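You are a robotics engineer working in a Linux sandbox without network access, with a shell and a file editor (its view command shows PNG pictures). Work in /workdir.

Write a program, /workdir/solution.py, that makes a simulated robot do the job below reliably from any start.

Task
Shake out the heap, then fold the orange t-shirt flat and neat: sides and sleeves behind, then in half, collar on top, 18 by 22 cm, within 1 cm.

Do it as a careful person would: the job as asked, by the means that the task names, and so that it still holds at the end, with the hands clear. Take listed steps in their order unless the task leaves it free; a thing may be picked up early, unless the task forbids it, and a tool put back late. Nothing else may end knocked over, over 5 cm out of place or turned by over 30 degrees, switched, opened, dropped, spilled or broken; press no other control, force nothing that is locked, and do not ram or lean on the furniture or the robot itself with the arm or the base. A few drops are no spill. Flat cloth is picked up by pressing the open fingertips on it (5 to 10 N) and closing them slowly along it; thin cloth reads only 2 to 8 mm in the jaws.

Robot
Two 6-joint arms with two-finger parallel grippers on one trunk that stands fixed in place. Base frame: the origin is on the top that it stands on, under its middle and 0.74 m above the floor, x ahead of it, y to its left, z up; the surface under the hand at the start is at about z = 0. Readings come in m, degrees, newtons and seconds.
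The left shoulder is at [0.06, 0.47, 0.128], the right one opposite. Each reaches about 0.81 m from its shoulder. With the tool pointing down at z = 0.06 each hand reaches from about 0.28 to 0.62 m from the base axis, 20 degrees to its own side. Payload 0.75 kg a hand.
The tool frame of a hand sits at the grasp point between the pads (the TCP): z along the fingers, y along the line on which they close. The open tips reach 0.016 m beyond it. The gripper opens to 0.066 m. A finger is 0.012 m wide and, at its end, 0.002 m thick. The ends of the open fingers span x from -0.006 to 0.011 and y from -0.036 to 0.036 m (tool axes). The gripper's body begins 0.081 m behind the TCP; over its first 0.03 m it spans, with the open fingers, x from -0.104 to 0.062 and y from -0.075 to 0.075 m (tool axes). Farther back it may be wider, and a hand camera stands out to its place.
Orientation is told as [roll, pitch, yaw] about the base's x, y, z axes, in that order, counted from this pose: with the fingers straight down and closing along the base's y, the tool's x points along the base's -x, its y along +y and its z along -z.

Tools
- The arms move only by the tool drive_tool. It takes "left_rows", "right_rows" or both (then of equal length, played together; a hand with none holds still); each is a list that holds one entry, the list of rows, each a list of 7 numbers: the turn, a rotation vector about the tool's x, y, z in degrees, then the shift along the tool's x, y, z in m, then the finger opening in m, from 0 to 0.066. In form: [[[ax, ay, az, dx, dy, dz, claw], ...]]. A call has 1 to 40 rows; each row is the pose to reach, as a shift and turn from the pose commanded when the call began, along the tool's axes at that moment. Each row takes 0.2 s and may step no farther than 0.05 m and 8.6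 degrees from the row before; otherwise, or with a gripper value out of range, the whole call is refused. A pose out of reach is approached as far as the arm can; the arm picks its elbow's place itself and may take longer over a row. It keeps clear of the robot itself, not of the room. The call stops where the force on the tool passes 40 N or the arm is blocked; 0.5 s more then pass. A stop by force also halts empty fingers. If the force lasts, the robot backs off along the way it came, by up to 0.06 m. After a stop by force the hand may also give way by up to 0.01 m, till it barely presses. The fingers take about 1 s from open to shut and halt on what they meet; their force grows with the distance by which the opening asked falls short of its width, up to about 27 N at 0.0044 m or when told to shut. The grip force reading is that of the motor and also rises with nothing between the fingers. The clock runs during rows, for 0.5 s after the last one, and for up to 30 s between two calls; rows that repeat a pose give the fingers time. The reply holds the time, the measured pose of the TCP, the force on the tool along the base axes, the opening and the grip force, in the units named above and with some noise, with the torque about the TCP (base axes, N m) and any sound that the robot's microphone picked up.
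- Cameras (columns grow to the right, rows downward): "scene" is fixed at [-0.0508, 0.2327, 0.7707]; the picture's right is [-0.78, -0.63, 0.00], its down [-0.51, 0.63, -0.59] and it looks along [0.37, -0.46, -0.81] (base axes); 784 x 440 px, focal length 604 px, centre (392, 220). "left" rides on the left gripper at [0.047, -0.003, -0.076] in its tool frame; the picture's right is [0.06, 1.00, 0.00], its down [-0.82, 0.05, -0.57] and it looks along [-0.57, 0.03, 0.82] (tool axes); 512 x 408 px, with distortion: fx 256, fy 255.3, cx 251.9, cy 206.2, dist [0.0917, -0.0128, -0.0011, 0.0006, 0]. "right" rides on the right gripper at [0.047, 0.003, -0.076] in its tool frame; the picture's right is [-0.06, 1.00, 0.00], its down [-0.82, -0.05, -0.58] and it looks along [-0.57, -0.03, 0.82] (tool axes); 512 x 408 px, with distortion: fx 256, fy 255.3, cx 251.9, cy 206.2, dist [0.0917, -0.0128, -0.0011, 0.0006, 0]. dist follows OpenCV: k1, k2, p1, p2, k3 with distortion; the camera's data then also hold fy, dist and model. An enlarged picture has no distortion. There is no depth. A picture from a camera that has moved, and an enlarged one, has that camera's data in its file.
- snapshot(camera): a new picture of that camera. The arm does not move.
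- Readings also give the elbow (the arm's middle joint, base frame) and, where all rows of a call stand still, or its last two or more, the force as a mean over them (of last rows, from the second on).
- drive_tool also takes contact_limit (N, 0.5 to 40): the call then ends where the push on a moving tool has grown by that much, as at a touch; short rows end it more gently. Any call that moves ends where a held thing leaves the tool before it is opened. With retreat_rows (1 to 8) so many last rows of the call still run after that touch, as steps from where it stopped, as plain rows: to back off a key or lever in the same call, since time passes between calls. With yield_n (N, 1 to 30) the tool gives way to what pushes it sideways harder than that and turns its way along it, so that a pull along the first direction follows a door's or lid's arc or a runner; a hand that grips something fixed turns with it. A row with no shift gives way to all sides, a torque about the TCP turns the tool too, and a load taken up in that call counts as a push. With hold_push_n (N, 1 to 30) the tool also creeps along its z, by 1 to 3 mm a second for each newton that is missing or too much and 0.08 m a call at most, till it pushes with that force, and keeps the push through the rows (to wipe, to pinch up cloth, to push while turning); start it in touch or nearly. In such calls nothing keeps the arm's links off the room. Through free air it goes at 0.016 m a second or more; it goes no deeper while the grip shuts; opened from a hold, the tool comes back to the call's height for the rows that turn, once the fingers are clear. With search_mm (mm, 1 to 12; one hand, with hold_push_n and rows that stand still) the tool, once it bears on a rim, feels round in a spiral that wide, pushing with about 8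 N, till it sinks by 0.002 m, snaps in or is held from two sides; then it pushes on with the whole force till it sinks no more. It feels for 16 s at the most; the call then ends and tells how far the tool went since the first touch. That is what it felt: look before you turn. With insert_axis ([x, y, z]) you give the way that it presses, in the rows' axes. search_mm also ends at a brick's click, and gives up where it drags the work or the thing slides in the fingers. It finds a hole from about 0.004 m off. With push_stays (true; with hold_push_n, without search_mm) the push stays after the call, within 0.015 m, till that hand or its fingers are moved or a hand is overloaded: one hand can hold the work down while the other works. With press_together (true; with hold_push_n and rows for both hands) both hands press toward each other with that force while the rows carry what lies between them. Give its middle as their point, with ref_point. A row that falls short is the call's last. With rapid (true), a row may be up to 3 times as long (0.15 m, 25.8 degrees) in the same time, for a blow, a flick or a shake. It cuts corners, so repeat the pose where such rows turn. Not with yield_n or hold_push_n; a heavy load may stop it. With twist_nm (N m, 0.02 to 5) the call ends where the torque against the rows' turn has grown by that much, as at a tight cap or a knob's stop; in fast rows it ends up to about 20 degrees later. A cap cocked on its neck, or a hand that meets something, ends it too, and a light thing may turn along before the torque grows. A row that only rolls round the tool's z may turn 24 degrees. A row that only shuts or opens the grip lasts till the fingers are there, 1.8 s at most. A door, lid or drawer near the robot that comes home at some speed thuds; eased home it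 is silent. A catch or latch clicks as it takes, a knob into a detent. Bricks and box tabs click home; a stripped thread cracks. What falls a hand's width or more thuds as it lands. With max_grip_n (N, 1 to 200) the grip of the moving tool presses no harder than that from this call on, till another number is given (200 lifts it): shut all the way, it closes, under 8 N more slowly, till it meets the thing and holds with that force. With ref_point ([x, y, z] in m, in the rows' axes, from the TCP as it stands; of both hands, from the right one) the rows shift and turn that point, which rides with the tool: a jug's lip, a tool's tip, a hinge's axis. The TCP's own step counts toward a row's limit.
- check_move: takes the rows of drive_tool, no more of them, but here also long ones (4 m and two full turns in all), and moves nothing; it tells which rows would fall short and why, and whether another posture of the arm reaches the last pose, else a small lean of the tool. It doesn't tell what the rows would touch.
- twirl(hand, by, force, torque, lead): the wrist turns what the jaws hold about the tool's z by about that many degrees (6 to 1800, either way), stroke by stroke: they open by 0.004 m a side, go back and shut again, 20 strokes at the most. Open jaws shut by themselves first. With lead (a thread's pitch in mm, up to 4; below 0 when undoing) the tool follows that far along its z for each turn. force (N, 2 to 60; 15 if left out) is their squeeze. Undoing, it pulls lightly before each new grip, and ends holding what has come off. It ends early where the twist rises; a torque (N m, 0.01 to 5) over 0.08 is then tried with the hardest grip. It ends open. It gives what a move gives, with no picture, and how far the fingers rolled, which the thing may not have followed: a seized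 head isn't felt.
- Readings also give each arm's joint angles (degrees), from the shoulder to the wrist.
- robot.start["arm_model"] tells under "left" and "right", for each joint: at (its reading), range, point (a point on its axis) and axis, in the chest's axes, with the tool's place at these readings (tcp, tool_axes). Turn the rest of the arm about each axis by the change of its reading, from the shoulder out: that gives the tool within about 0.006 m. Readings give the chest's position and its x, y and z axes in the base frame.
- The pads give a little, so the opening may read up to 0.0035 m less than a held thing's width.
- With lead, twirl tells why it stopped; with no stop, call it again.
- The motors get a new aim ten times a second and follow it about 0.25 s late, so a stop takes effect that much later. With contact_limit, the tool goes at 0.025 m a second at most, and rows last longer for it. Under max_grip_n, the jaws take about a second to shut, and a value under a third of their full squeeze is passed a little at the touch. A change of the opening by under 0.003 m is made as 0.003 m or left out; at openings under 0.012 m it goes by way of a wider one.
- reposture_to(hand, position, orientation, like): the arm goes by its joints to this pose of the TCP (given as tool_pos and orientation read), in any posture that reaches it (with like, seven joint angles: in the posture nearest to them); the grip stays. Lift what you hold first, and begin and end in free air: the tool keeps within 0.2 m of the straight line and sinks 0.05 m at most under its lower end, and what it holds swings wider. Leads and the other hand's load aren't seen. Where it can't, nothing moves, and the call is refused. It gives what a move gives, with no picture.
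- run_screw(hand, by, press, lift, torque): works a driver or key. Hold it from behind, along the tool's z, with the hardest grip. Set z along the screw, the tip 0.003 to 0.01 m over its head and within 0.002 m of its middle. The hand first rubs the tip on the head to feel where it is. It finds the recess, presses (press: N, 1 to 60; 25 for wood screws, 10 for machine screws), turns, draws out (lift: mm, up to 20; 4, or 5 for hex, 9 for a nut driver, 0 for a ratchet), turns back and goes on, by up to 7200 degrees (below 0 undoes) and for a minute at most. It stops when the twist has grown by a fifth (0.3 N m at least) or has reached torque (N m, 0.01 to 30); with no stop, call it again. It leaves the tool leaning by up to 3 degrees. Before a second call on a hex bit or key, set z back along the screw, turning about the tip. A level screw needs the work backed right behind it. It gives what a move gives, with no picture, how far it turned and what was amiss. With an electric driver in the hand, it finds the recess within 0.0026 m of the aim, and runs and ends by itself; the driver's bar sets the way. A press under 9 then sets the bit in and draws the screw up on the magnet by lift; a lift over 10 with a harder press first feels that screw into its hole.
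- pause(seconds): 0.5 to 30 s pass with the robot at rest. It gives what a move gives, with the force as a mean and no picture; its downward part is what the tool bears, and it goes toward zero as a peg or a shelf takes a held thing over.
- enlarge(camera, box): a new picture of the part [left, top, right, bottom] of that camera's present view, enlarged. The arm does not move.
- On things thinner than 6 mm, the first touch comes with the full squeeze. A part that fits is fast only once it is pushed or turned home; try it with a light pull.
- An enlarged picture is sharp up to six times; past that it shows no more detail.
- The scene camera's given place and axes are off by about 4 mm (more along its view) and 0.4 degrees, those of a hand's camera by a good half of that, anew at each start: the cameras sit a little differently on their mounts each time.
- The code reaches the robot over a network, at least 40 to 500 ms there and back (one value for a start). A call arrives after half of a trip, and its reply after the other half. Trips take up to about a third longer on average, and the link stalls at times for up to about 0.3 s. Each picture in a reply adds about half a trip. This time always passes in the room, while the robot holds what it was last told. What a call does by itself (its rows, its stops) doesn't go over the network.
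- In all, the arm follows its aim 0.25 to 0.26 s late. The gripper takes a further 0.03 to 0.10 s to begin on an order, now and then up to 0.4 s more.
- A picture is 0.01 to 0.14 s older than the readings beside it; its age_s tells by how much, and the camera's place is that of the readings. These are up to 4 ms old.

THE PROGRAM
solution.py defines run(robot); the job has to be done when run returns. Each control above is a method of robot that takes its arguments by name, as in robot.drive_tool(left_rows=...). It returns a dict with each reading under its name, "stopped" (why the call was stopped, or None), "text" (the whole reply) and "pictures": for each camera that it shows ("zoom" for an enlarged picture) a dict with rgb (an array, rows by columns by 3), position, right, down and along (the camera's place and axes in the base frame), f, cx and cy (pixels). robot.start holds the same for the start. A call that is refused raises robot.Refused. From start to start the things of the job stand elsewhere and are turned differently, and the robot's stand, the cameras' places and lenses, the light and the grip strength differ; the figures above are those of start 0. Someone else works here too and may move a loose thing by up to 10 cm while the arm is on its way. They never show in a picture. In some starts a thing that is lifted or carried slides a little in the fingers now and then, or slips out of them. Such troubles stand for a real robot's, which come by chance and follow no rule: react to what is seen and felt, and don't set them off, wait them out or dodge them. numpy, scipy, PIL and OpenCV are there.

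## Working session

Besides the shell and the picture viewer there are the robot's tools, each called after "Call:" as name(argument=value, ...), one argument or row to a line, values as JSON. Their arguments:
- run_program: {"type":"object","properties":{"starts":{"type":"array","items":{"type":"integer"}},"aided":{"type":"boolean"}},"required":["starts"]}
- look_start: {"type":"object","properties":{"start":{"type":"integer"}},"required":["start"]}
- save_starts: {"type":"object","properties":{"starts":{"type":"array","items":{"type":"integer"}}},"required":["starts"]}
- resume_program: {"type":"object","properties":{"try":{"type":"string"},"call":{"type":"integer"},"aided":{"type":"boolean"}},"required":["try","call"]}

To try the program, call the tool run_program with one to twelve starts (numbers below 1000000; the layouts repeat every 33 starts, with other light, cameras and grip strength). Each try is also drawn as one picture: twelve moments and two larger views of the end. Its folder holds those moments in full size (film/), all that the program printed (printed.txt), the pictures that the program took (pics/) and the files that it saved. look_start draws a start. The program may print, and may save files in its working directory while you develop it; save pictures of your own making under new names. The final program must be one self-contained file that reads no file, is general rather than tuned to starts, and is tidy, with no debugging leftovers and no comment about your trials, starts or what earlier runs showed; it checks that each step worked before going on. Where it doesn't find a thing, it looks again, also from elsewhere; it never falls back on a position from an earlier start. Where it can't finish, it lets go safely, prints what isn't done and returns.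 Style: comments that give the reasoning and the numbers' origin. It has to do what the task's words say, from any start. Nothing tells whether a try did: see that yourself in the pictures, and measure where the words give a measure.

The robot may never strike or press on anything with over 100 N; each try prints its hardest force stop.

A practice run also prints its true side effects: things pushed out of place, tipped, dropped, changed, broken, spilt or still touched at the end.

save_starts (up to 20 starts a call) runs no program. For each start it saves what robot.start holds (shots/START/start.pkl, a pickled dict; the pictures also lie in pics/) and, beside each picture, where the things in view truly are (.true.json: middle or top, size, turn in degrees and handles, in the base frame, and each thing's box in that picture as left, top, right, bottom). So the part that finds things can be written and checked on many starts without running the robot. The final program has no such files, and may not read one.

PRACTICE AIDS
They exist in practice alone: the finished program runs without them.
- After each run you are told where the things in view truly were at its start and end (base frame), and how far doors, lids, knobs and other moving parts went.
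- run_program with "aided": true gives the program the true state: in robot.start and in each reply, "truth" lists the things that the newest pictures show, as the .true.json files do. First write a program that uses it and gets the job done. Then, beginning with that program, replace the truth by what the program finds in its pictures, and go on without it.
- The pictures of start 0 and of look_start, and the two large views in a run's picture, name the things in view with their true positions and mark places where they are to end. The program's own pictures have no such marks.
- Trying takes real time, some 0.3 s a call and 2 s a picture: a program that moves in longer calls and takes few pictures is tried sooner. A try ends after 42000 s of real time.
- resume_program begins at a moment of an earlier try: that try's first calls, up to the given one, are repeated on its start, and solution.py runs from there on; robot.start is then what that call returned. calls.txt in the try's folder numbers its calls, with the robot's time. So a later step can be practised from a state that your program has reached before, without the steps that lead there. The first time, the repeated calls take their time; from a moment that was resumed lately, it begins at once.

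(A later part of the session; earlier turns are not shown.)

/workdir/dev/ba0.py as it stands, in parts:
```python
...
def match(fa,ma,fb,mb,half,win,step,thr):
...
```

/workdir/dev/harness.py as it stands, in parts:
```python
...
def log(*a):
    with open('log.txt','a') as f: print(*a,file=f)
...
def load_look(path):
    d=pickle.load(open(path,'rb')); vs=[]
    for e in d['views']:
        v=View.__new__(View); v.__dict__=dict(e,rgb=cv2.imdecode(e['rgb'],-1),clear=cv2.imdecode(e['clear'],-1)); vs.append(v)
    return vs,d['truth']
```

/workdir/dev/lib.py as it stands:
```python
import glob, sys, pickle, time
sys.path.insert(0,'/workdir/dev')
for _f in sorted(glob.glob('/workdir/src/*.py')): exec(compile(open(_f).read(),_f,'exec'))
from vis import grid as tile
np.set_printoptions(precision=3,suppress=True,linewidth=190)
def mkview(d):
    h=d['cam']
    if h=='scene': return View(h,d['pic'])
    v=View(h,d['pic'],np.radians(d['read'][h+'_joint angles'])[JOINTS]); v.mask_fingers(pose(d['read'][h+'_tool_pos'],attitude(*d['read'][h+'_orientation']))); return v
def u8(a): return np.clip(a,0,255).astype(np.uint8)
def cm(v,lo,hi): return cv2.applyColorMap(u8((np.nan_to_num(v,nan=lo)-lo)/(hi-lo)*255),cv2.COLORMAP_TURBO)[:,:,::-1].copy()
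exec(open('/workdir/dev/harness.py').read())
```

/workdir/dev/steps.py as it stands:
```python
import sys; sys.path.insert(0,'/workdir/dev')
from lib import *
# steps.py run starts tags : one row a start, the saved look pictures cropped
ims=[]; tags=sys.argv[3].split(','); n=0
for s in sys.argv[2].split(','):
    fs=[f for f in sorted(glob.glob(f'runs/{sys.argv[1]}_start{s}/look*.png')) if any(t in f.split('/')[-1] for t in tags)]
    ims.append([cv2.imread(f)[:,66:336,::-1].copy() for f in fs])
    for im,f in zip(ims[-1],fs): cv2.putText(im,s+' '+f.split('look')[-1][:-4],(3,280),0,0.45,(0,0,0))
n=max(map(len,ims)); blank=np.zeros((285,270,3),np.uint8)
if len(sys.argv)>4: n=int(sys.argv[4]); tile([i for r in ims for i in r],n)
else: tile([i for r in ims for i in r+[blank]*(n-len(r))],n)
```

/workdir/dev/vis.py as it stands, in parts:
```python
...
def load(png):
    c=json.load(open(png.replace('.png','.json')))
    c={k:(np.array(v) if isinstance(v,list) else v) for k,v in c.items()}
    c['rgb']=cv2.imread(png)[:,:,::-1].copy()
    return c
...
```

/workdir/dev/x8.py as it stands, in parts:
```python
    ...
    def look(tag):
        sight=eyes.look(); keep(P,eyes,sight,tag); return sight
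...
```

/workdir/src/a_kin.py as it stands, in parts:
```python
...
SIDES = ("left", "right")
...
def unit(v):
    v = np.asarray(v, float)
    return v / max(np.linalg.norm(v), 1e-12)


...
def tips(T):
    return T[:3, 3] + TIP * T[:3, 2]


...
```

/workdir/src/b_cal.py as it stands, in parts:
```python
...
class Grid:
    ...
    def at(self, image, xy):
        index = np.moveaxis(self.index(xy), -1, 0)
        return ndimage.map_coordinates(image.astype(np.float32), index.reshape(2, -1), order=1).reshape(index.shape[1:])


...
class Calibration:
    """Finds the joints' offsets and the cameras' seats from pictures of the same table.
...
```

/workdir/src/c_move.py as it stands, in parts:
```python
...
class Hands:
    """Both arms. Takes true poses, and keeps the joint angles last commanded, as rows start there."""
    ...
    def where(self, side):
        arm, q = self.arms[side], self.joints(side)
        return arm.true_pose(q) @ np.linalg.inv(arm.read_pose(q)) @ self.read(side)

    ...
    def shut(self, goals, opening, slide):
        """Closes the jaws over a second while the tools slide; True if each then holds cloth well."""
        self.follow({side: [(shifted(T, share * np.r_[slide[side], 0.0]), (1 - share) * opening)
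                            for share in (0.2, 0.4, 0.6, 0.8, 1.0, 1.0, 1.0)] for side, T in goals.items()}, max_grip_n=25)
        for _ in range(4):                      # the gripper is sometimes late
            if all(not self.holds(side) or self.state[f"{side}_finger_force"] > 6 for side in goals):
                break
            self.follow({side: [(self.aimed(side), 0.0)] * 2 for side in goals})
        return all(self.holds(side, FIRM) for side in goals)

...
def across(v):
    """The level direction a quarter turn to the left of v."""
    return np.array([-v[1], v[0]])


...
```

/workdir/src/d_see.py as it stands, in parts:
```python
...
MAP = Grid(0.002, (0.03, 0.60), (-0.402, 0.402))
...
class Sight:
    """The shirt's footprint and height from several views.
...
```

View /tmp/m1.png

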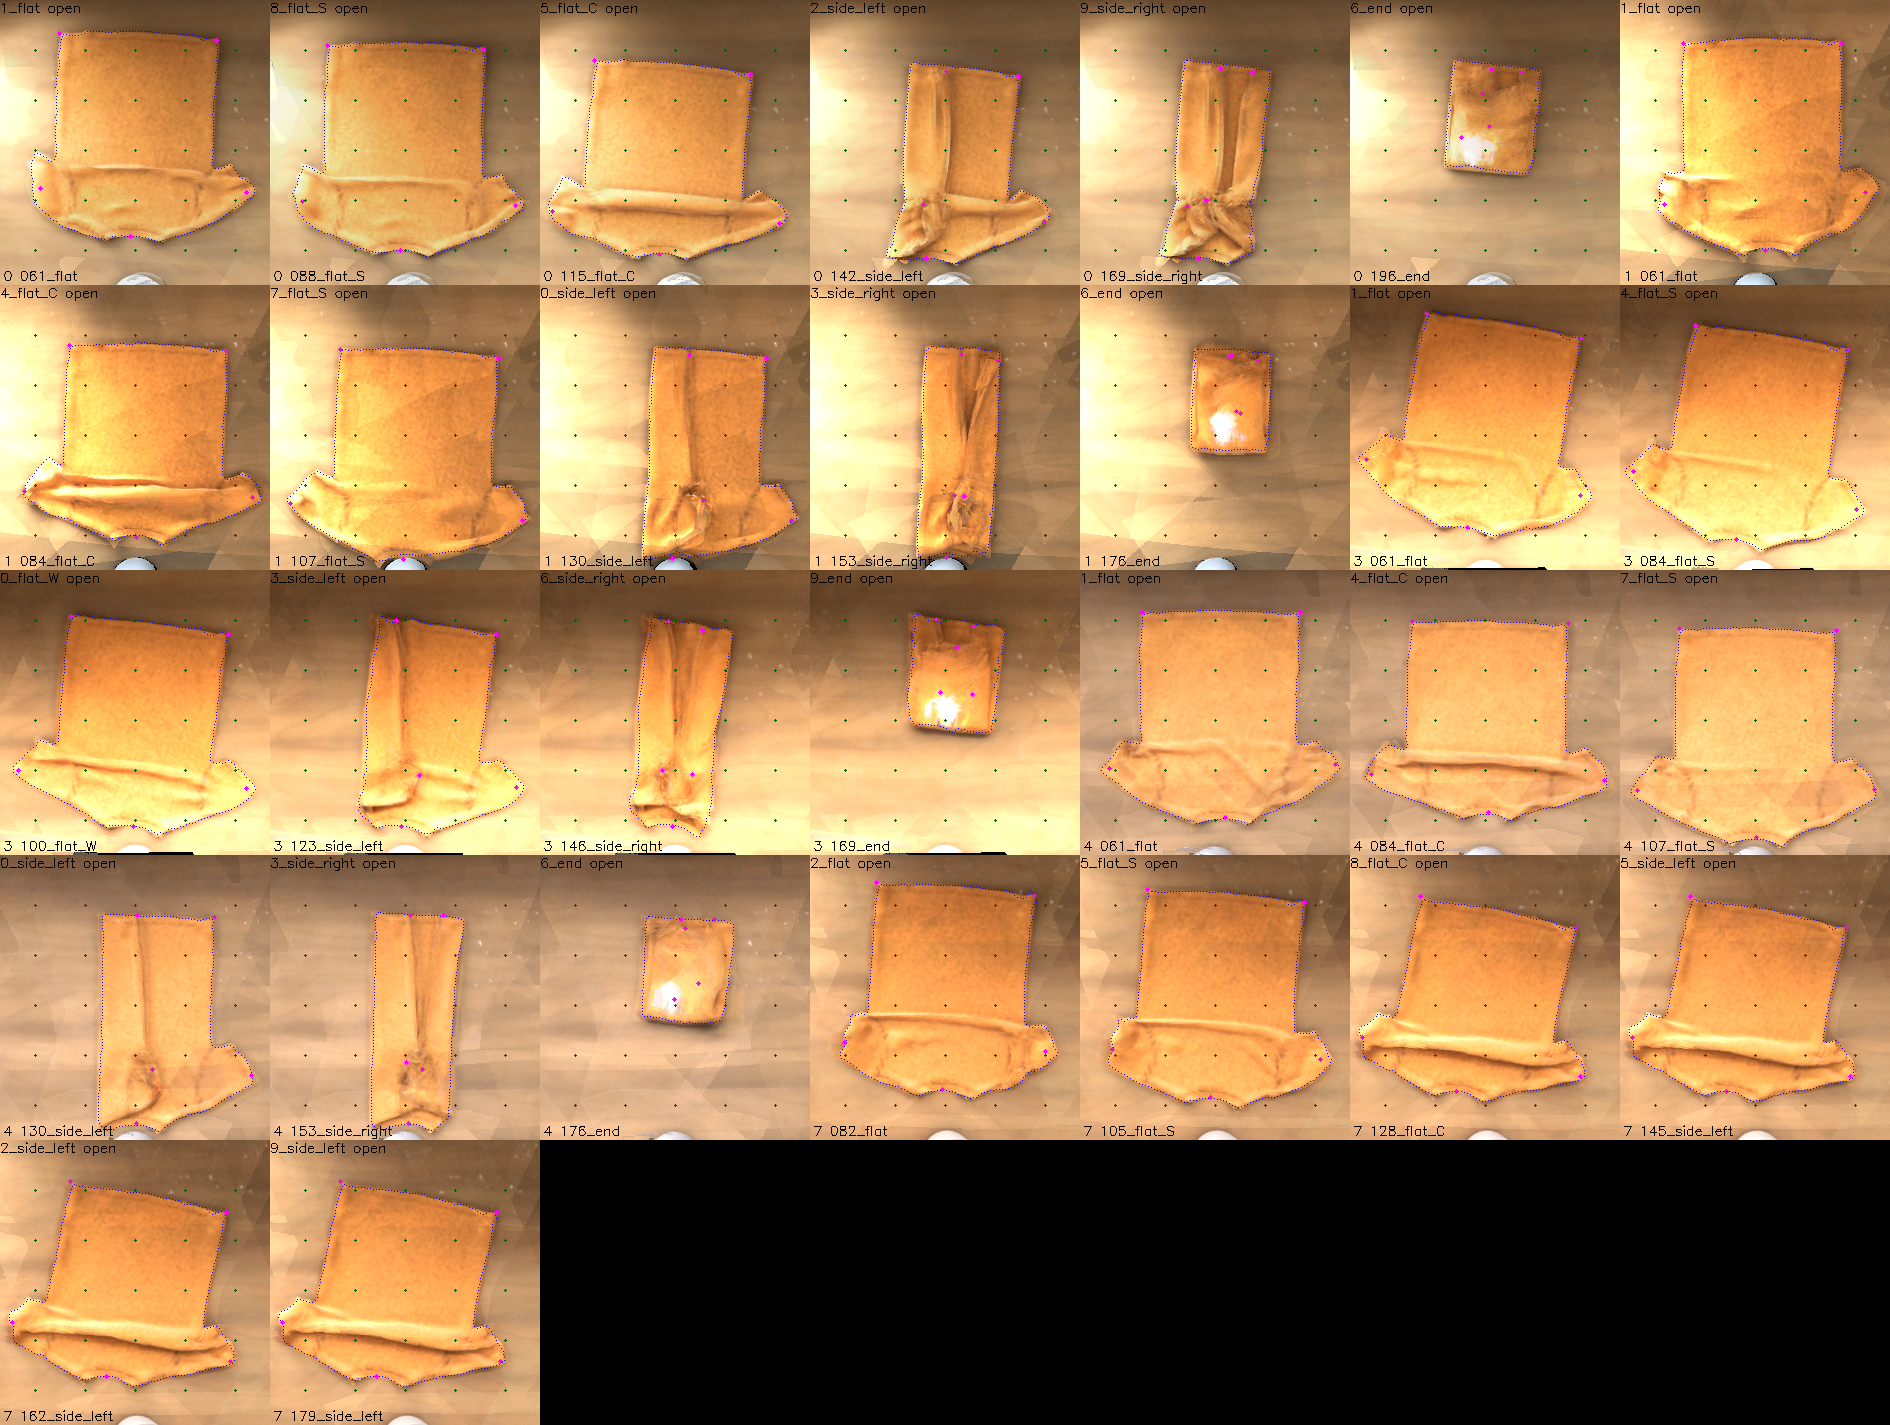

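View /tmp/m2.png

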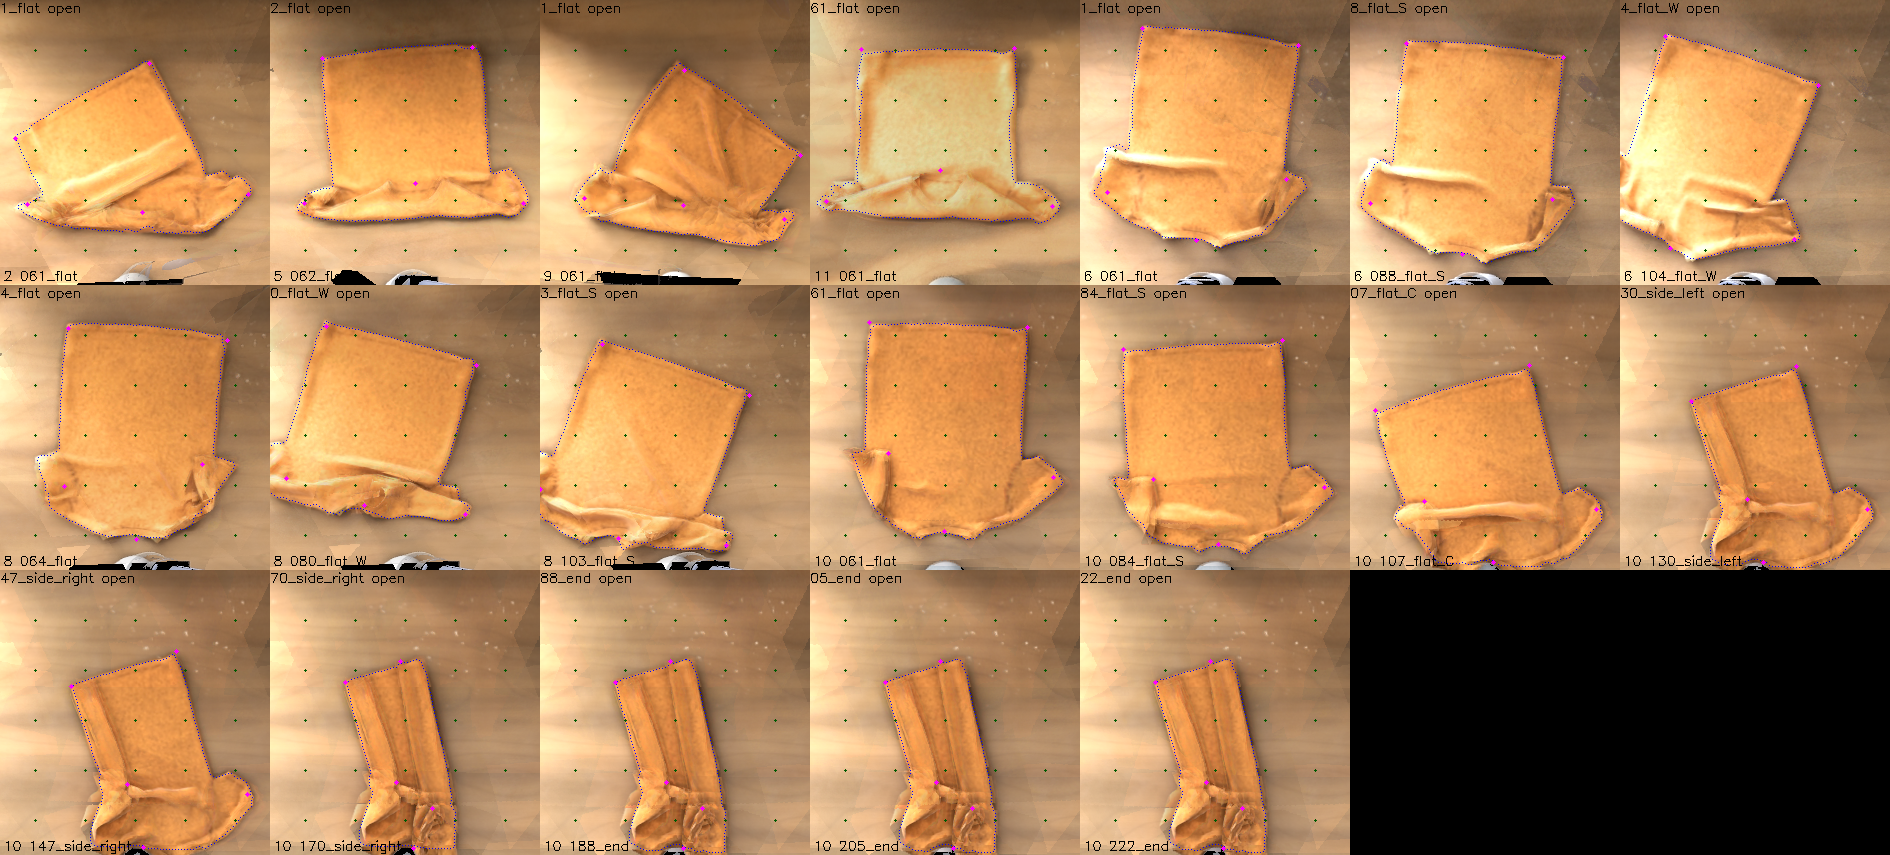

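```bash
cd /workdir; ls runs/014_start0 runs/015_start0 | grep png; grep -n "def run" -A32 dev/x4.py | cut -c1-230; rm -f /tmp/m.png; python dev/steps.py 014 0,1,2,3,4,5,6,7,8,9,10,11 turned 6
```

```text
film.png
look015_heap.png
look036_under.png
look055_turned.png
look073_flat.png
film.png
look015_heap.png
look035_flop.png
look053_flat.png
96:def run(robot):
97-    P,hands,eyes=setup(robot); n=START%12
98-    V=dict(x0=(0.085,0.07)[n//6],run=(0.27,0.255)[n//3%2],hem='vud'[n%3],H=(0.16,0.21)[n%2],out=0.003,v=(0.085,0.115)[n//2%2],lift=(0.03,0.05)[n%2],top=(0.008,0.018)[n%2])
99-    h=('edge','u'); sl=('far','u','v','v')
100-    V['sides']=[(h[n%2],sl[n//3]),(h[(n+1)%2],sl[n//3])]
101-    log(V)
102-    stage1(P,hands,eyes,V); turn(P,hands,eyes,V)
103-    if draw(P,hands,eyes,V):
104-        sight=eyes.look(); keep(P,eyes,sight,'flat')
```

View /tmp/m.png

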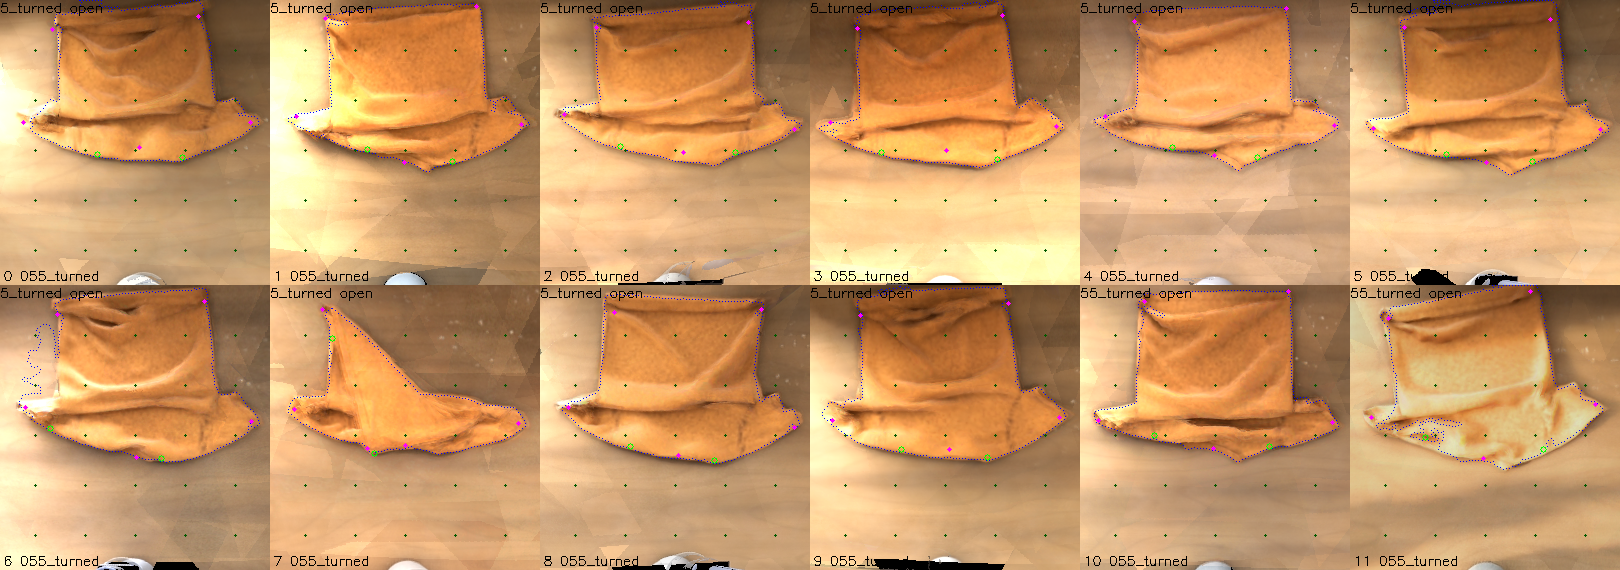

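```bash
cd /workdir; cat > dev/flap.py <<'E'
import sys,re; sys.path.insert(0,'/workdir/dev')
from lib import *
# flap.py runs...: fingers against the height profile at each collar pinch
def restore(run,n):
    st=pickle.load(open(f'{run}/state/{n}.pkl','rb'))
    class R: start=st['start']
    h=Hands(R); h.state,h.aim,h.opening=st['state'],st['aim'],st['opening']; c=Calibration(h.arms)
    for side,arm in h.arms.items(): arm.offset=st['mean'][c.FIRST[side]:c.FIRST[side]+6].copy()
    return h
ims=[]
for run in sys.argv[1:]:
    moves=[]; g=open(run+'/moves.pkl','rb')
    try:
        while 1: moves.append(pickle.load(g))
    except EOFError: pass
    for f in sorted(glob.glob(run+'/look*flop.pkl')+glob.glob(run+'/look*again.pkl')):
        n=int(re.search(r'look(\d+)',f).group(1)); m=next(m for m in moves if m[0]>n and 'max_grip_n' in m[1]); k=m[0]; prev=max(x[0] for x in moves if x[0]<k)
        S=Sight(load_look(f)[0]); h0,h1=restore(run,prev),restore(run,k)
        for side in SIDES:
            im=np.full((110,200,3),255,np.uint8); P=lambda s,z:(int(100+s*2000),int(100-z*4000)); T=h0.where(side); c=tips(T); d=unit(T[:2,1])*np.sign(T[0,1]); ss=np.arange(-0.05,0.05,0.002)
            for z in (0,0.005,0.01,0.015): cv2.line(im,P(-1,z),P(1,z),(220,220,220))
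            for off,col in ((-0.008,(255,170,170)),(0.008,(170,170,255)),(0,(0,0,0))):
                cv2.polylines(im,[np.array([P(s,z) for s,z in zip(ss,MAP.at(S.height,c[:2]+off*across(d)+ss[:,None]*d))])],False,col)
            for hh,col in ((h0,(0,160,0)),(h1,(255,0,255))):
                T=hh.where(side)
                for sg in (-1,1):
                    p=tips(T)+sg*T[:3,1]*hh.state[side+'_width']/2; cv2.circle(im,P((p-c)[:2]@d,p[2]-0.008*abs(T[2,0])),3,col,-1)
            cv2.putText(im,f"{run[5:].replace('start','')} {side[0]} {h1.state[side+'_width']*1000:.1f}",(2,10),0,0.4,(0,0,0)); cv2.rectangle(im,(0,0),(199,109),(0,0,0)); ims.append(im)
tile(ims,8)
E
rm -f /tmp/m.png; python dev/flap.py runs/017_start{0,1,2,3,4,5,6,7,8,9,10,11} runs/018_start{0,1,2,3,4,6,7,8,9,10}
```

```text
(no output)
```

View /tmp/m.png

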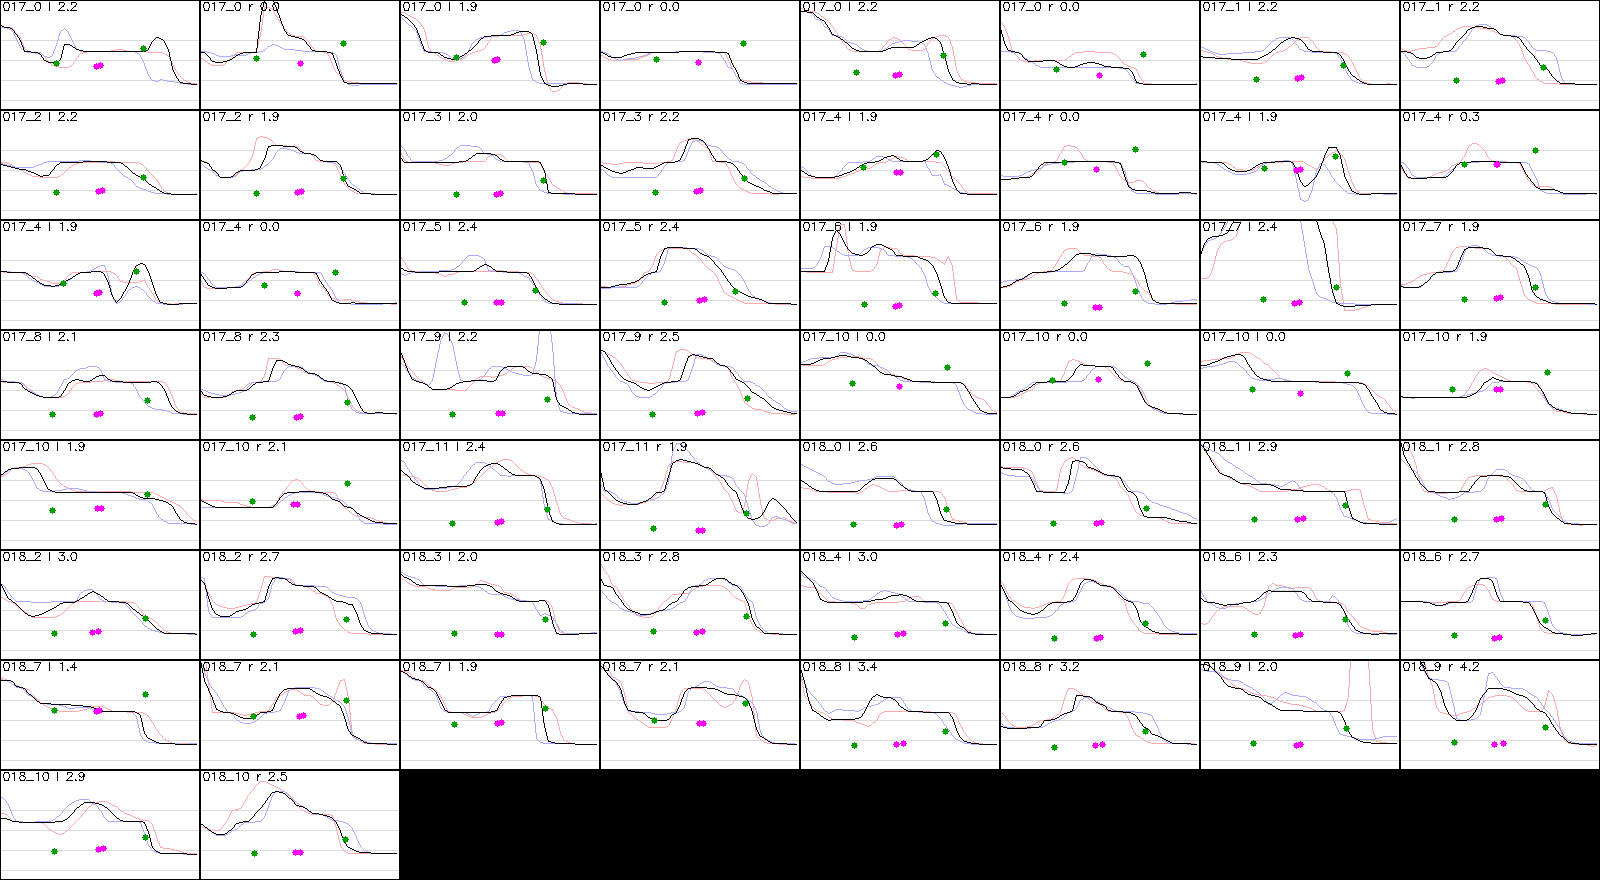

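```bash
cd /workdir; for r in 017_start4 017_start10 017_start8 018_start7 018_start4; do echo "== $r"; awk '/look.*_flop/{f=1} f&&/^#.*drive_tool|tips/{print} /^PINCH/{if(f)exit}' runs/$r/log.txt | tail -9 | cut -c1-190; done
```

```text
== 017_start4
#41 drive_tool rows=10 {} t=82.4 real=6/638 stopped=None
    l tips [352.631  71.01   92.834] off [-2.8 -3.5  2.6] F [0.3, -1.0, 3.6] w 0.0365 0.0 lag [-0.5  0.2 -0.  -0.2  0.3 -0.4]
    r tips [362.651 -96.055  95.65 ] off [1.1 0.6 5.4] F [0.4, 0.8, 2.9] w 0.0356 0.1 lag [-0.1  0.4  0.3  0.4 -0.3 -0.4]
#42 drive_tool rows=4 {} t=84.2 real=6/644 stopped=None
    l tips [353.385  70.246  15.072] off [-2.1 -4.3  4.8] F [0.7, -2.0, 2.6] w 0.0365 0.0 lag [-0.4  0.4  0.2 -0.5 -0.2 -0.1]
    r tips [364.007 -95.312  16.315] off [2.5 1.3 6.1] F [-0.2, 1.3, 2.9] w 0.0356 0.0 lag [ 0.   0.5  0.5  0.6 -0.4 -0.9]
#44 drive_tool rows=7 {'max_grip_n': 25} t=88.3 real=73/726 stopped=None
    l tips [352.695  71.459  12.154] off [-2.8 -3.1  1.9] F [-0.1, 0.3, 1.6] w 0.0019 33.0 lag [-0.4  0.1  0.1 -0.2 -0.2 -0.1]
    r tips [362.254 -96.268  12.899] off [0.7 0.4 2.7] F [-2.5, -1.9, 2.1] w 0.0 0.0 lag [ 0.   0.2  0.2  0.1 -0.2  0. ]
== 017_start10
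#41 drive_tool rows=10 {} t=67.9 real=5/545 stopped=None
    l tips [342.757  75.282  95.559] off [-5.2 -6.2  5.3] F [-0.8, -2.1, 3.8] w 0.0477 0.0 lag [-0.7  0.3  0.5 -0.5 -0.2  0.1]
    r tips [365.438 -92.349  97.129] off [-2.3 -0.4  6.9] F [-3.4, -1.4, 1.2] w 0.0479 0.1 lag [-0.1  1.1 -0.5 -0.2  0.2  0.2]
#42 drive_tool rows=4 {} t=69.4 real=6/551 stopped=None
    l tips [343.028  75.021  16.506] off [-4.9 -6.5  6.3] F [-0.2, -1.3, 3.4] w 0.0477 0.1 lag [-0.7  0.5  0.3 -0.9 -0.3  0.4]
    r tips [368.167 -90.059  17.398] off [0.5 1.8 7.2] F [0.0, 1.8, 3.9] w 0.0479 0.0 lag [ 0.   0.9 -0.  -0.4  0.1  0.3]
#44 drive_tool rows=7 {'max_grip_n': 25} t=77.3 real=102/656 stopped=None
    l tips [342.925  76.184  13.692] off [-5.  -5.3  3.5] F [0.2, 0.1, 1.0] w 0.0 25.5 lag [-0.6  0.3  0.1 -0.8 -0.   0.2]
    r tips [367.534 -90.956  15.514] off [-0.2  1.   5.3] F [-2.1, 0.1, 1.9] w 0.0 11.9 lag [ 0.1  0.7 -0.2 -0.5  0.2  0.5]
== 017_start8
#44 drive_tool rows=10 {} t=80.7 real=6/776 stopped=None
    l tips [352.039  91.221  86.004] off [-2.7 -0.5 -4.2] F [0.0, -2.0, 3.6] w 0.0481 0.0 lag [-0.4 -0.6  0.3  0.4 -0.5 -0.5]
    r tips [353.429 -80.12   86.528] off [-3.9 -0.  -3.7] F [-0.4, 1.3, 4.0] w 0.0479 0.1 lag [-0.4 -0.3 -0.1  0.2 -0.5 -0.5]
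#45 drive_tool rows=4 {} t=82.3 real=8/784 stopped=None
    l tips [351.348  92.264   8.395] off [-3.4  0.6 -1.8] F [1.0, -1.8, 3.1] w 0.0481 0.1 lag [-0.3 -0.2  0.2  0.3 -0.7 -0.5]
    r tips [355.363 -81.376   7.575] off [-2.  -1.3 -2.7] F [-0.1, 1.4, 6.1] w 0.0479 0.0 lag [-0.2 -0.2  0.1  0.4 -0.6 -0.6]
#47 drive_tool rows=7 {'max_grip_n': 25} t=85.8 real=71/864 stopped=None
    l tips [350.761  92.349   6.62 ] off [-4.   0.6 -3.6] F [-1.7, 1.9, 3.5] w 0.0021 22.9 lag [-0.3 -0.3 -0.2 -0.1 -0.2 -0.1]
    r tips [354.553 -81.391   5.932] off [-2.8 -1.3 -4.3] F [-2.1, -1.4, 3.6] w 0.0023 22.8 lag [-0.1 -0.3 -0.2 -0.1 -0.2  0.2]
== 018_start7
#41 drive_tool rows=10 {} t=60.6 real=6/471 stopped=None
    l tips [324.917 118.736  96.285] off [-0.7 -3.1  6.1] F [0.3, -1.0, 3.3] w 0.0454 0.2 lag [-0.2  0.4  0.4 -0.5 -0.1  0.3]
    r tips [ 332.895 -127.193   97.544] off [-1.8  2.6  7.3] F [-0.8, 0.4, 3.9] w 0.0464 0.0 lag [-0.5  0.9  0.2  0.  -0.2 -0.6]
#42 drive_tool rows=4 {} t=62.0 real=6/477 stopped=None
    l tips [325.949 119.248  17.127] off [ 0.4 -2.6  6.9] F [0.1, -1.0, 3.4] w 0.0454 0.1 lag [-0.1  0.7  0.2 -0.2 -0.4 -0.4]
    r tips [ 335.61  -125.41    15.728] off [0.9 4.4 5.5] F [0.8, 1.1, 2.9] w 0.0464 0.0 lag [-0.3  0.3  0.6 -0.2 -0.2 -0.1]
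#44 drive_tool rows=7 {'max_grip_n': 25} t=70.2 real=115/593 stopped=None
    l tips [324.908 119.289  15.118] off [-0.7 -2.6  4.9] F [0.1, 1.2, 1.6] w 0.0014 29.7 lag [-0.1  0.5  0.  -0.7 -0.1  0.5]
    r tips [ 336.231 -126.      13.835] off [1.5 3.8 3.6] F [-0.6, 0.4, 1.7] w 0.0021 30.3 lag [-0.2  0.1  0.4 -0.1  0.3  0.1]
== 018_start4
#40 drive_tool rows=10 {} t=79.2 real=7/558 stopped=None
    l tips [328.919  90.37   86.978] off [-2.  -1.2 -3.3] F [-0.7, -1.6, 3.7] w 0.0459 0.1 lag [-0.3 -0.8  0.7  0.2 -1.  -0.5]
    r tips [ 350.103 -117.781   86.293] off [-3.7  1.9 -3.9] F [-0.7, 1.9, 3.6] w 0.0459 0.0 lag [-0.7 -0.6  0.2  0.6 -0.5 -0.9]
#41 drive_tool rows=4 {} t=81.0 real=9/567 stopped=None
    l tips [328.393  91.374   7.474] off [-2.5 -0.2 -2.8] F [-0.7, -1.6, 4.3] w 0.0459 0.3 lag [-0.2 -0.4  0.2  0.  -0.4 -0.2]
    r tips [ 352.388 -120.565    7.398] off [-1.4 -0.9 -2.8] F [0.0, 1.6, 5.0] w 0.0459 0.0 lag [-0.3 -0.2 -0.1  0.7  0.  -0.8]
#43 drive_tool rows=7 {'max_grip_n': 25} t=90.0 real=183/763 stopped=None
    l tips [328.612  91.429   6.605] off [-2.3 -0.1 -3.6] F [0.4, -0.8, 3.7] w 0.003 32.9 lag [-0.1 -0.5  0.  -0.3 -0.   0.2]
    r tips [ 351.642 -120.737    5.694] off [-2.1 -1.1 -4.5] F [0.8, 1.6, 4.5] w 0.0024 32.8 lag [-0.2 -0.3 -0.3 -0.   0.2 -0.1]
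```

```bash
cd /workdir; cat > dev/offs.py <<'E'
import sys,re
for r in sys.argv[1:]:
    out=[]; cur=None
    for l in open(f'runs/{r}/log.txt'):
        m=re.match(r'#(\d+) (\w+) rows=(\d+) (.*?) t=',l)
        if m: out.append(f"| {m[1]}{'G' if 'grip' in m[4] else 'R' if 'rapid' in m[4] else 'P' if m[2]!='drive_tool' else ''}{'' if 'stopped=None' in l else '!'}")
        m=re.search(r'tips \[(.*?)\] off \[(.*?)\]',l)
        if m: out.append(str(round(float(m[2].split()[2]))))
    print(r,' '.join(out)[:900])
E
python dev/offs.py 017_start4 018_start4 017_start10 018_start10 018_start7 017_start7; grep -A3 "^#2[0-9] " runs/018_start7/log.txt | cut -c1-200 | head -40
```

```text
017_start4 | 1P 88 0 | 2P -4 118 | 3 -4 -4 | 7 -7 -7 | 10 -7 -8 | 13 -8 -7 | 16 -6 -6 | 17 -2 -11 | 18 1 0 | 20G! 0 0 | 21 0 0 | 22 -3 -1 | 23R -2 -2 | 24 0 1 | 25 0 0 | 26 -8 -5 | 27 -4 -2 | 31 -1 -1 | 34 1 2 | 37 -1 1 | 40 1 -2 | 41 3 5 | 42 5 6 | 44G 2 3 | 45 2 3 | 46 -12 -10 | 47 -3 -3 | 51 -1 0 | 54 0 -1 | 57 0 2 | 60 -2 -1 | 61 4 5 | 62 6 7 | 64G 4 5 | 65 4 5 | 66 -12 -10 | 67 -4 -4 | 71 -1 -1 | 74 -1 0 | 77 0 2 | 80 0 -2 | 81 4 4 | 82 6 6 | 84G 2 2 | 85 2 2 | 86 -12 -12 | 87 -5 -3 | 91 -1 0 | 94 -2 2 | 97 -1 1
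018_start4 | 1P 88 0 | 2P -4 118 | 3 -4 -3 | 7 -7 -7 | 10 -7 -8 | 13 -9 -7 | 16 -6 -6 | 17 -2 -11 | 18 0 0 | 20G 0 0 | 21 -9 -10 | 22R -9 -12 | 23 -5 -5 | 24 -5 -5 | 25 -12 -11 | 26 -6 -5 | 30 -8 -8 | 33 -8 -7 | 36 -9 -8 | 39 -4 -4 | 40 -3 -4 | 41 -3 -3 | 43G -4 -4 | 44 -15 -13 | 45 -10 -11 | 46 -1 -1 | 47 -3 -3 | 48 -15 -13 | 49 -8 -7 | 53 -8 -7 | 56 -7 -6 | 59 -8 -8 | 62 -2 -4 | 63 0 -1 | 64 2 2 | 66G 1 2 | 67 -10 -9 | 68 -3 -3 | 69 0 1 | 70 -1 -1 | 71 -8 -10 | 72 -8 -7 | 76 -7 -7 | 79 -10 -7 | 82 -8 -9 | 85 -1 -5 | 86 0 0 | 87 2 1 | 89G 2 2 | 90 -10 -11 | 91 -5 -3 | 92 0 -1 | 93 -1 -2 | 94 -11 -12 | 95 -6 -7 | 99 -7 -7 | 102 -8 -9 | 105 -7 -8 | 108 -8 -8 | 109 -6 -16 | 110 3 2 | 112G 2 1 | 113 -23 -29 | 114 -12 -18 | 115 -7 -3 | 116 -8 -4 | 117 -27 -18 | 118 -4 -7 | 122 -6 -7 | 125 -9 -9 | 128 -8 -9 | 131 -8 -8 | 132 -16 -6 | 133 1 2 | 135G 2 3 | 136 -26 -24 | 137 -17 -11 | 138 -3 -6 | 139 -5 -9
017_start10 | 1P 117 0 | 2P -4 117 | 3 -4 -4 | 7 -8 -7 | 10 -8 -8 | 13 -8 -8 | 16 -6 -2 | 17 -2 -10 | 18 0 2 | 20G! 1 3 | 21 1 -1 | 22 -2 2 | 23R -5 0 | 24 -1 1 | 25 -1 1 | 26 -6 -5 | 27 -3 -3 | 31 0 2 | 34 1 3 | 37 -2 3 | 40 -2 0 | 41 5 7 | 42 6 7 | 44G 4 5 | 45 3 5 | 46 -13 -9 | 47 -4 -4 | 51 0 1 | 54 -1 3 | 57 -2 3 | 60 0 -2 | 61 5 6 | 62 6 6 | 64G 3 4 | 65 3 4 | 66 -12 -11 | 67 -4 -2 | 71 -2 -1 | 74 -1 2 | 77 -1 2 | 80 0 -3 | 81 4 5 | 82 5 7 | 84G 4 4 | 85 -10 -9 | 86 -2 -2 | 87 6 6 | 88 5 5 | 89 -6 -9 | 90 -6 -3 | 94 -1 0 | 97 0 1 | 100 -1 2 | 103 0 -1 | 104 4 | 105 5 | 107G 5 | 108 -3 | 109 0 | 110 1 | 111 1 | 112 -8 | 113 1 -1 | 117 -1 1 | 120 0 2 | 123 0 2 | 126 -2 0 | 127 -2 | 128 5 | 130G 4 | 131 -11 | 132 -3 | 133 -2 | 134 -2 | 135 -16 | 136 -1 0 | 140 1 0 | 143 1 0 | 146 -2 2 | 149 -1 0 | 150 5 | 151 7 | 153G 4 | 154 4 | 155 -7 | 156 -1 -3 | 160 -1 0 | 163 -2 3 | 166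 -1 2 | 169 -2 -1 | 1
018_start10 | 1P 117 0 | 2P -4 117 | 3 -4 -4 | 7 -7 -6 | 10 -8 -8 | 13 -9 -9 | 16 -5 -2 | 17 -2 -10 | 18 0 1 | 20G 0 1 | 21 -8 -8 | 22R -3 -3 | 23 -5 -5 | 24 -6 -5 | 25 -11 -11 | 26 -5 -7 | 30 -8 -7 | 33 -6 -8 | 36 -8 -8 | 39 -5 -3 | 40 -3 -3 | 41 -1 -2 | 43G -2 -3 | 44 -15 -16 | 45 -10 -8 | 46 0 0 | 47 -1 0 | 48 -13 -14 | 49 -8 -8 | 53 -8 -8 | 56 -8 -8 | 59 -8 -8 | 62 -3 -2 | 63 -1 0 | 64 4 2 | 66G 3 2 | 67 -11 -12 | 68 -6 -4 | 69 -1 -1 | 70 -3 -2 | 71 -11 -12 | 72 -7 -9 | 76 -8 -6 | 79 -8 -7 | 82 -8 -8 | 85 -2 -2 | 86 0 1 | 87 4 3 | 89G 4 3 | 90 -10 -7 | 91 -5 -1 | 92 -1 1 | 93 -1 1 | 94 -8 -8 | 95 -6 -6 | 99 -6 -7 | 102 -6 -8 | 105 -8 -8 | 108 -8 -8 | 109 -3 -12 | 110 3 3 | 112G 3 3 | 113 -16 -25 | 114 -7 -19 | 115 -6 -4 | 116 -6 -6 | 117 -19 -23 | 118 -2 -4 | 122 -6 -7 | 125 -7 -8 | 128 -8 -7 | 131 -6 -8 | 132 146 128 | 133 0 0 | 134 -11 -3 | 135 -3 -1 | 139 0 -3 | 142 -1 -3 | 145 -3 -1 | 148 -2
018_start7 | 1P 116 0 | 2P -4 62 | 3 -4 -4 | 7 -6 -8 | 10 -7 -10 | 13 -8 -10 | 16 -5 -6 | 17 -2 -10 | 18 -1 4 | 20G! -1 4 | 21 1 0 | 22 0 -4 | 23R 0 -2 | 24 0 1 | 25 -1 0 | 26 -7 -6 | 27 -7 -6 | 31 0 -1 | 34 2 0 | 37 0 2 | 40 1 -1 | 41 6 7 | 42 7 6 | 44G 5 4 | 45 5 3 | 46 -8 -9 | 47 -3 -4 | 51 0 0 | 54 1 2 | 57 1 2 | 60 1 -2 | 61 6 7 | 62 5 6 | 64G 3 3 | 65 -9 -6 | 66 -1 -3 | 67 6 5 | 68 5 4 | 69 -7 -6 | 70 -4 -6 | 74 -1 -1 | 77 2 2 | 80 0 2 | 83 0 0 | 84 4 3 | 85 6 5 | 87G 2 4 | 88 -5 -5 | 89 1 3 | 90 4 4 | 91 4 3 | 92 -5 -8 | 93 -4 -4 | 97 0 1 | 100 1 0 | 103 1 1 | 106 -1 -2 | 107 4 4 | 108 6 5 | 110G 3 4 | 111 -3 -3 | 112 0 3 | 113 5 5 | 114 4 4 | 115 -5 -5 | 116 -5 -2 | 120 0 1 | 123 2 1 | 126 1 2 | 129 -2 0 | 130 91 88 | 131 -1 1 | 132 -66 -82 | 133 0 -6 | 137 -2 -3 | 140 1 -1 | 143 -1 -2 | 146 -4 -4 | 147 97 88 | 148 0 1 | 149 -34 -52 | 150 2 -2 |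 154 2 -2 | 157 4 2 | 160 3 0 | 163 0 -3 | 164
017_start7 | 1P 115 0 | 2P -4 62 | 3 -4 -3 | 7 -6 -7 | 10 -7 -10 | 13 -9 -10 | 16 -6 -6 | 17 -2 -10 | 18 -1 4 | 20G -1 3 | 21 -6 -11 | 22R -6 -10 | 23 -5 -5 | 24 -7 -5 | 25 -12 -12 | 26 -9 -9 | 30 -6 -8 | 33 -6 -9 | 36 -9 -8 | 39 -2 -4 | 40 -4 -2 | 41 -1 -1 | 43G -3 -2 | 44 -17 -18 | 45 -10 -11 | 46 -1 -2 | 47 -2 -2 | 48 -12 -13 | 49 -5 -6 | 53 -6 -7 | 56 -6 -8 | 59 -8 -8 | 62 -4 -2 | 63 -1 | 64 2 | 66G 2 | 67 -6 | 68 -7 | 69 -8 | 70 -8 | 71 -21 | 72 -5 -3 | 76 -7 -6 | 79 -9 -6 | 82 -8 -9 | 85 -3 -5 | 86 -11 | 87 3 | 89G 3 | 90 -20 | 91 -12 | 92 -7 | 93 -10 | 94 -21 | 95 -2 -6 | 99 -6 -8 | 102 -8 -8 | 105 -8 -8 | 108 -3 -5 | 109 -2 | 110 6 | 112G 5 | 113 -7 | 114 -7 | 115 -7 | 116 -5 | 117 -22 | 118 -4 -4 | 122 -6 -7 | 125 -6 -10 | 128 -8 -8 | 131 -5 -1 | 132 -12 | 133 6 | 135G 6 | 136 -14 | 137 -12 | 138 -7 | 139 -7 | 140 -29 | 141 -6 -1 | 145 -7 -6 | 148 -9 -7 | 151 -7 -8 | 154 -3 -4 | 155 -3 -2 
#20 drive_tool rows=7 {'max_grip_n': 25} t=28.2 real=41/97 stopped=stopped in row 4 (right hand): the held thing left the tool; the commanded pose is now the measured one
    l tips [235.449  86.575  -0.244] off [-0.8  2.1 -1.3] F [0.3, 0.4, 0.0] w 0.0082 0.2 lag [ 0.1 -0.  -0.3 -0.2 -0.1 -0.1]
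    r tips [380.189 -60.843   5.188] off [-0.3  2.6  4.1] F [-3.4, -2.5, 1.7] w 0.0094 0.1 lag [-0.2  0.4  0.  -0.2  0.1  0.3]
#21 drive_tool rows=2 {} t=29.4 real=29/126 stopped=None
    l tips [235.645  86.914  -0.072] off [ 0.3 -0.1  0.6] F [-1.1, 3.2, 0.1] w 0.0029 26.2 lag [ 0.   0.   0.1  0.1 -0.1  0. ]
    r tips [380.5   -60.953   5.488] off [ 0.4 -0.1  0.2] F [-2.7, -2.3, 0.9] w 0.0046 28.1 lag [0.  0.  0.1 0.1 0.  0. ]
PINCH True [0.0029, 0.0046]
#22 drive_tool rows=13 {} t=32.6 real=86/212 stopped=None
    l tips [318.275 232.415 449.574] off [-1.7  2.4 -0.4] F [-6.2, -1.0, -6.9] w 0.0027 25.9 lag [ 0.7  0.3 -0.7 -0.9 -0.4  0.8]
    r tips [ 314.23  -234.694  446.295] off [-5.8 -4.7 -3.7] F [-4.3, 2.1, -6.8] w 0.0046 28.5 lag [ 0.8  1.9 -3.  -0.5  0.4  1.3]
#23 drive_tool rows=5 {'rapid': True} t=34.3 real=47/259 stopped=None
    l tips [336.698 229.337 439.909] off [-3.3 -0.7 -0.1] F [-6.4, -0.8, -6.7] w 0.0027 26.2 lag [ 0.2  0.3 -0.9 -1.  -0.1 -0.1]
    r tips [ 333.901 -234.935  438.077] off [-6.1 -4.9 -1.9] F [-5.1, 2.0, -5.7] w 0.0046 28.2 lag [ 0.9  1.5 -2.5 -0.9 -0.   1.1]
#24 drive_tool rows=20 {} t=39.0 real=117/376 stopped=None
    l tips [281.403 232.292  24.563] off [ 1.4 -2.7 -0.4] F [6.8, -5.3, -2.4] w 0.0027 26.1 lag [ 0.1 -0.6  0.5 -0.9  0.   0.8]
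    r tips [ 282.577 -232.888   25.893] off [2.6 2.1 0.9] F [6.0, 4.3, -1.8] w 0.0046 28.2 lag [ 0.2 -0.3  0.7 -0.4 -0.3  0.9]
#25 drive_tool rows=1 {} t=40.4 real=25/401 stopped=None
    l tips [279.668 232.352  24.191] off [-0.3 -2.6 -0.8] F [3.9, -3.5, -2.6] w 0.045 0.0 lag [ 0.1 -0.5  0.3 -1.3  0.   0.8]
    r tips [ 281.737 -233.919   24.983] off [ 1.7  1.1 -0. ] F [5.2, 2.4, -2.3] w 0.0446 0.0 lag [ 0.2 -0.1 -0.  -0.5  0.5  0.5]
#26 drive_tool rows=3 {} t=41.6 real=19/419 stopped=None
    l tips [276.748 233.959 107.575] off [-3.2 -1.  -7.4] F [0.1, -1.5, -3.6] w 0.045 0.1 lag [ 0.1 -0.7 -0.9 -1.2  0.8  1.5]
    r tips [ 277.168 -237.625  109.322] off [-2.8 -2.6 -5.7] F [0.1, -0.7, -4.5] w 0.0446 0.1 lag [ 0.1  0.2 -1.4 -0.2  1.1  0.2]
#27 drive_tool rows=7 {} t=43.7 real=6/426 stopped=None
    l tips [187.708 299.943 331.854] off [ 2.3  1.6 -6.7] F [0.9, 1.0, -4.1] w 0.0659 0.0 lag [ 1.3  0.4 -1.8 -0.5  1.2  1. ]
    r tips [ 198.93  -309.057  333.917] off [ 1.2 -2.6 -5.5] F [1.3, -0.7, -5.3] w 0.0658 0.1 lag [ 0.8  0.8 -1.8 -0.2  1.3  0.7]
#31 drive_tool rows=11 {} t=46.8 real=6/436 stopped=None
```

```bash
cd /workdir; grep -E "MOVED|stopped=[^N]" runs/018_start7/log.txt runs/018_start10/log.txt | cut -c1-260; grep -h "stopped=[^N]" runs/01[678]_*/log.txt | sed -e 's/.*stopped=//' -e 's/[0-9]\+/N/g' | cut -c1-110 | sort | uniq -c; ls runs/018_start3/pics | grep scene.png | tr '\n' ' '; grep -n MOVED runs/018_start3/log.txt
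```

```text
runs/018_start7/log.txt:MOVED 0.001963302752293578 
runs/018_start7/log.txt:#20 drive_tool rows=7 {'max_grip_n': 25} t=28.2 real=41/97 stopped=stopped in row 4 (right hand): the held thing left the tool; the commanded pose is now the measured one
runs/018_start7/log.txt:MOVED 0.009068702290076336 
runs/018_start7/log.txt:MOVED 0.00857992565055762 
runs/018_start7/log.txt:MOVED 0.0017315436241610738 
runs/018_start7/log.txt:MOVED 0.0005885057471264368 
runs/018_start7/log.txt:MOVED 0.001353448275862069 
runs/018_start10/log.txt:MOVED 0.0 
runs/018_start10/log.txt:MOVED 0.0032272727272727275 
runs/018_start10/log.txt:MOVED 0.0005813333333333333 
runs/018_start10/log.txt:MOVED 0.00024867724867724865 
runs/018_start10/log.txt:MOVED 0.000553921568627451 
runs/018_start10/log.txt:MOVED 0.0011747211895910782 
      2 stopped in row N (left hand): the held thing left the tool; the commanded pose is now the measured one
      5 stopped in row N (right hand): the held thing left the tool; the commanded pose is now the measured one
000_scene.png 007_scene.png 023_scene.png 036_scene.png 052_scene.png 065_scene.png 081_scene.png 093_scene.png 112_scene.png 127_scene.png 138_scene.png 153_scene.png 164_scene.png 178_scene.png 189_scene.png 31:MOVED 0.0038263665594855303 
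75:MOVED 0.01877966101694915 
120:MOVED 0.0267929203539823 
190:MOVED 0.009417355371900827 
236:MOVED 0.007790281329923274 
282:MOVED 0.011750000000000002 
```

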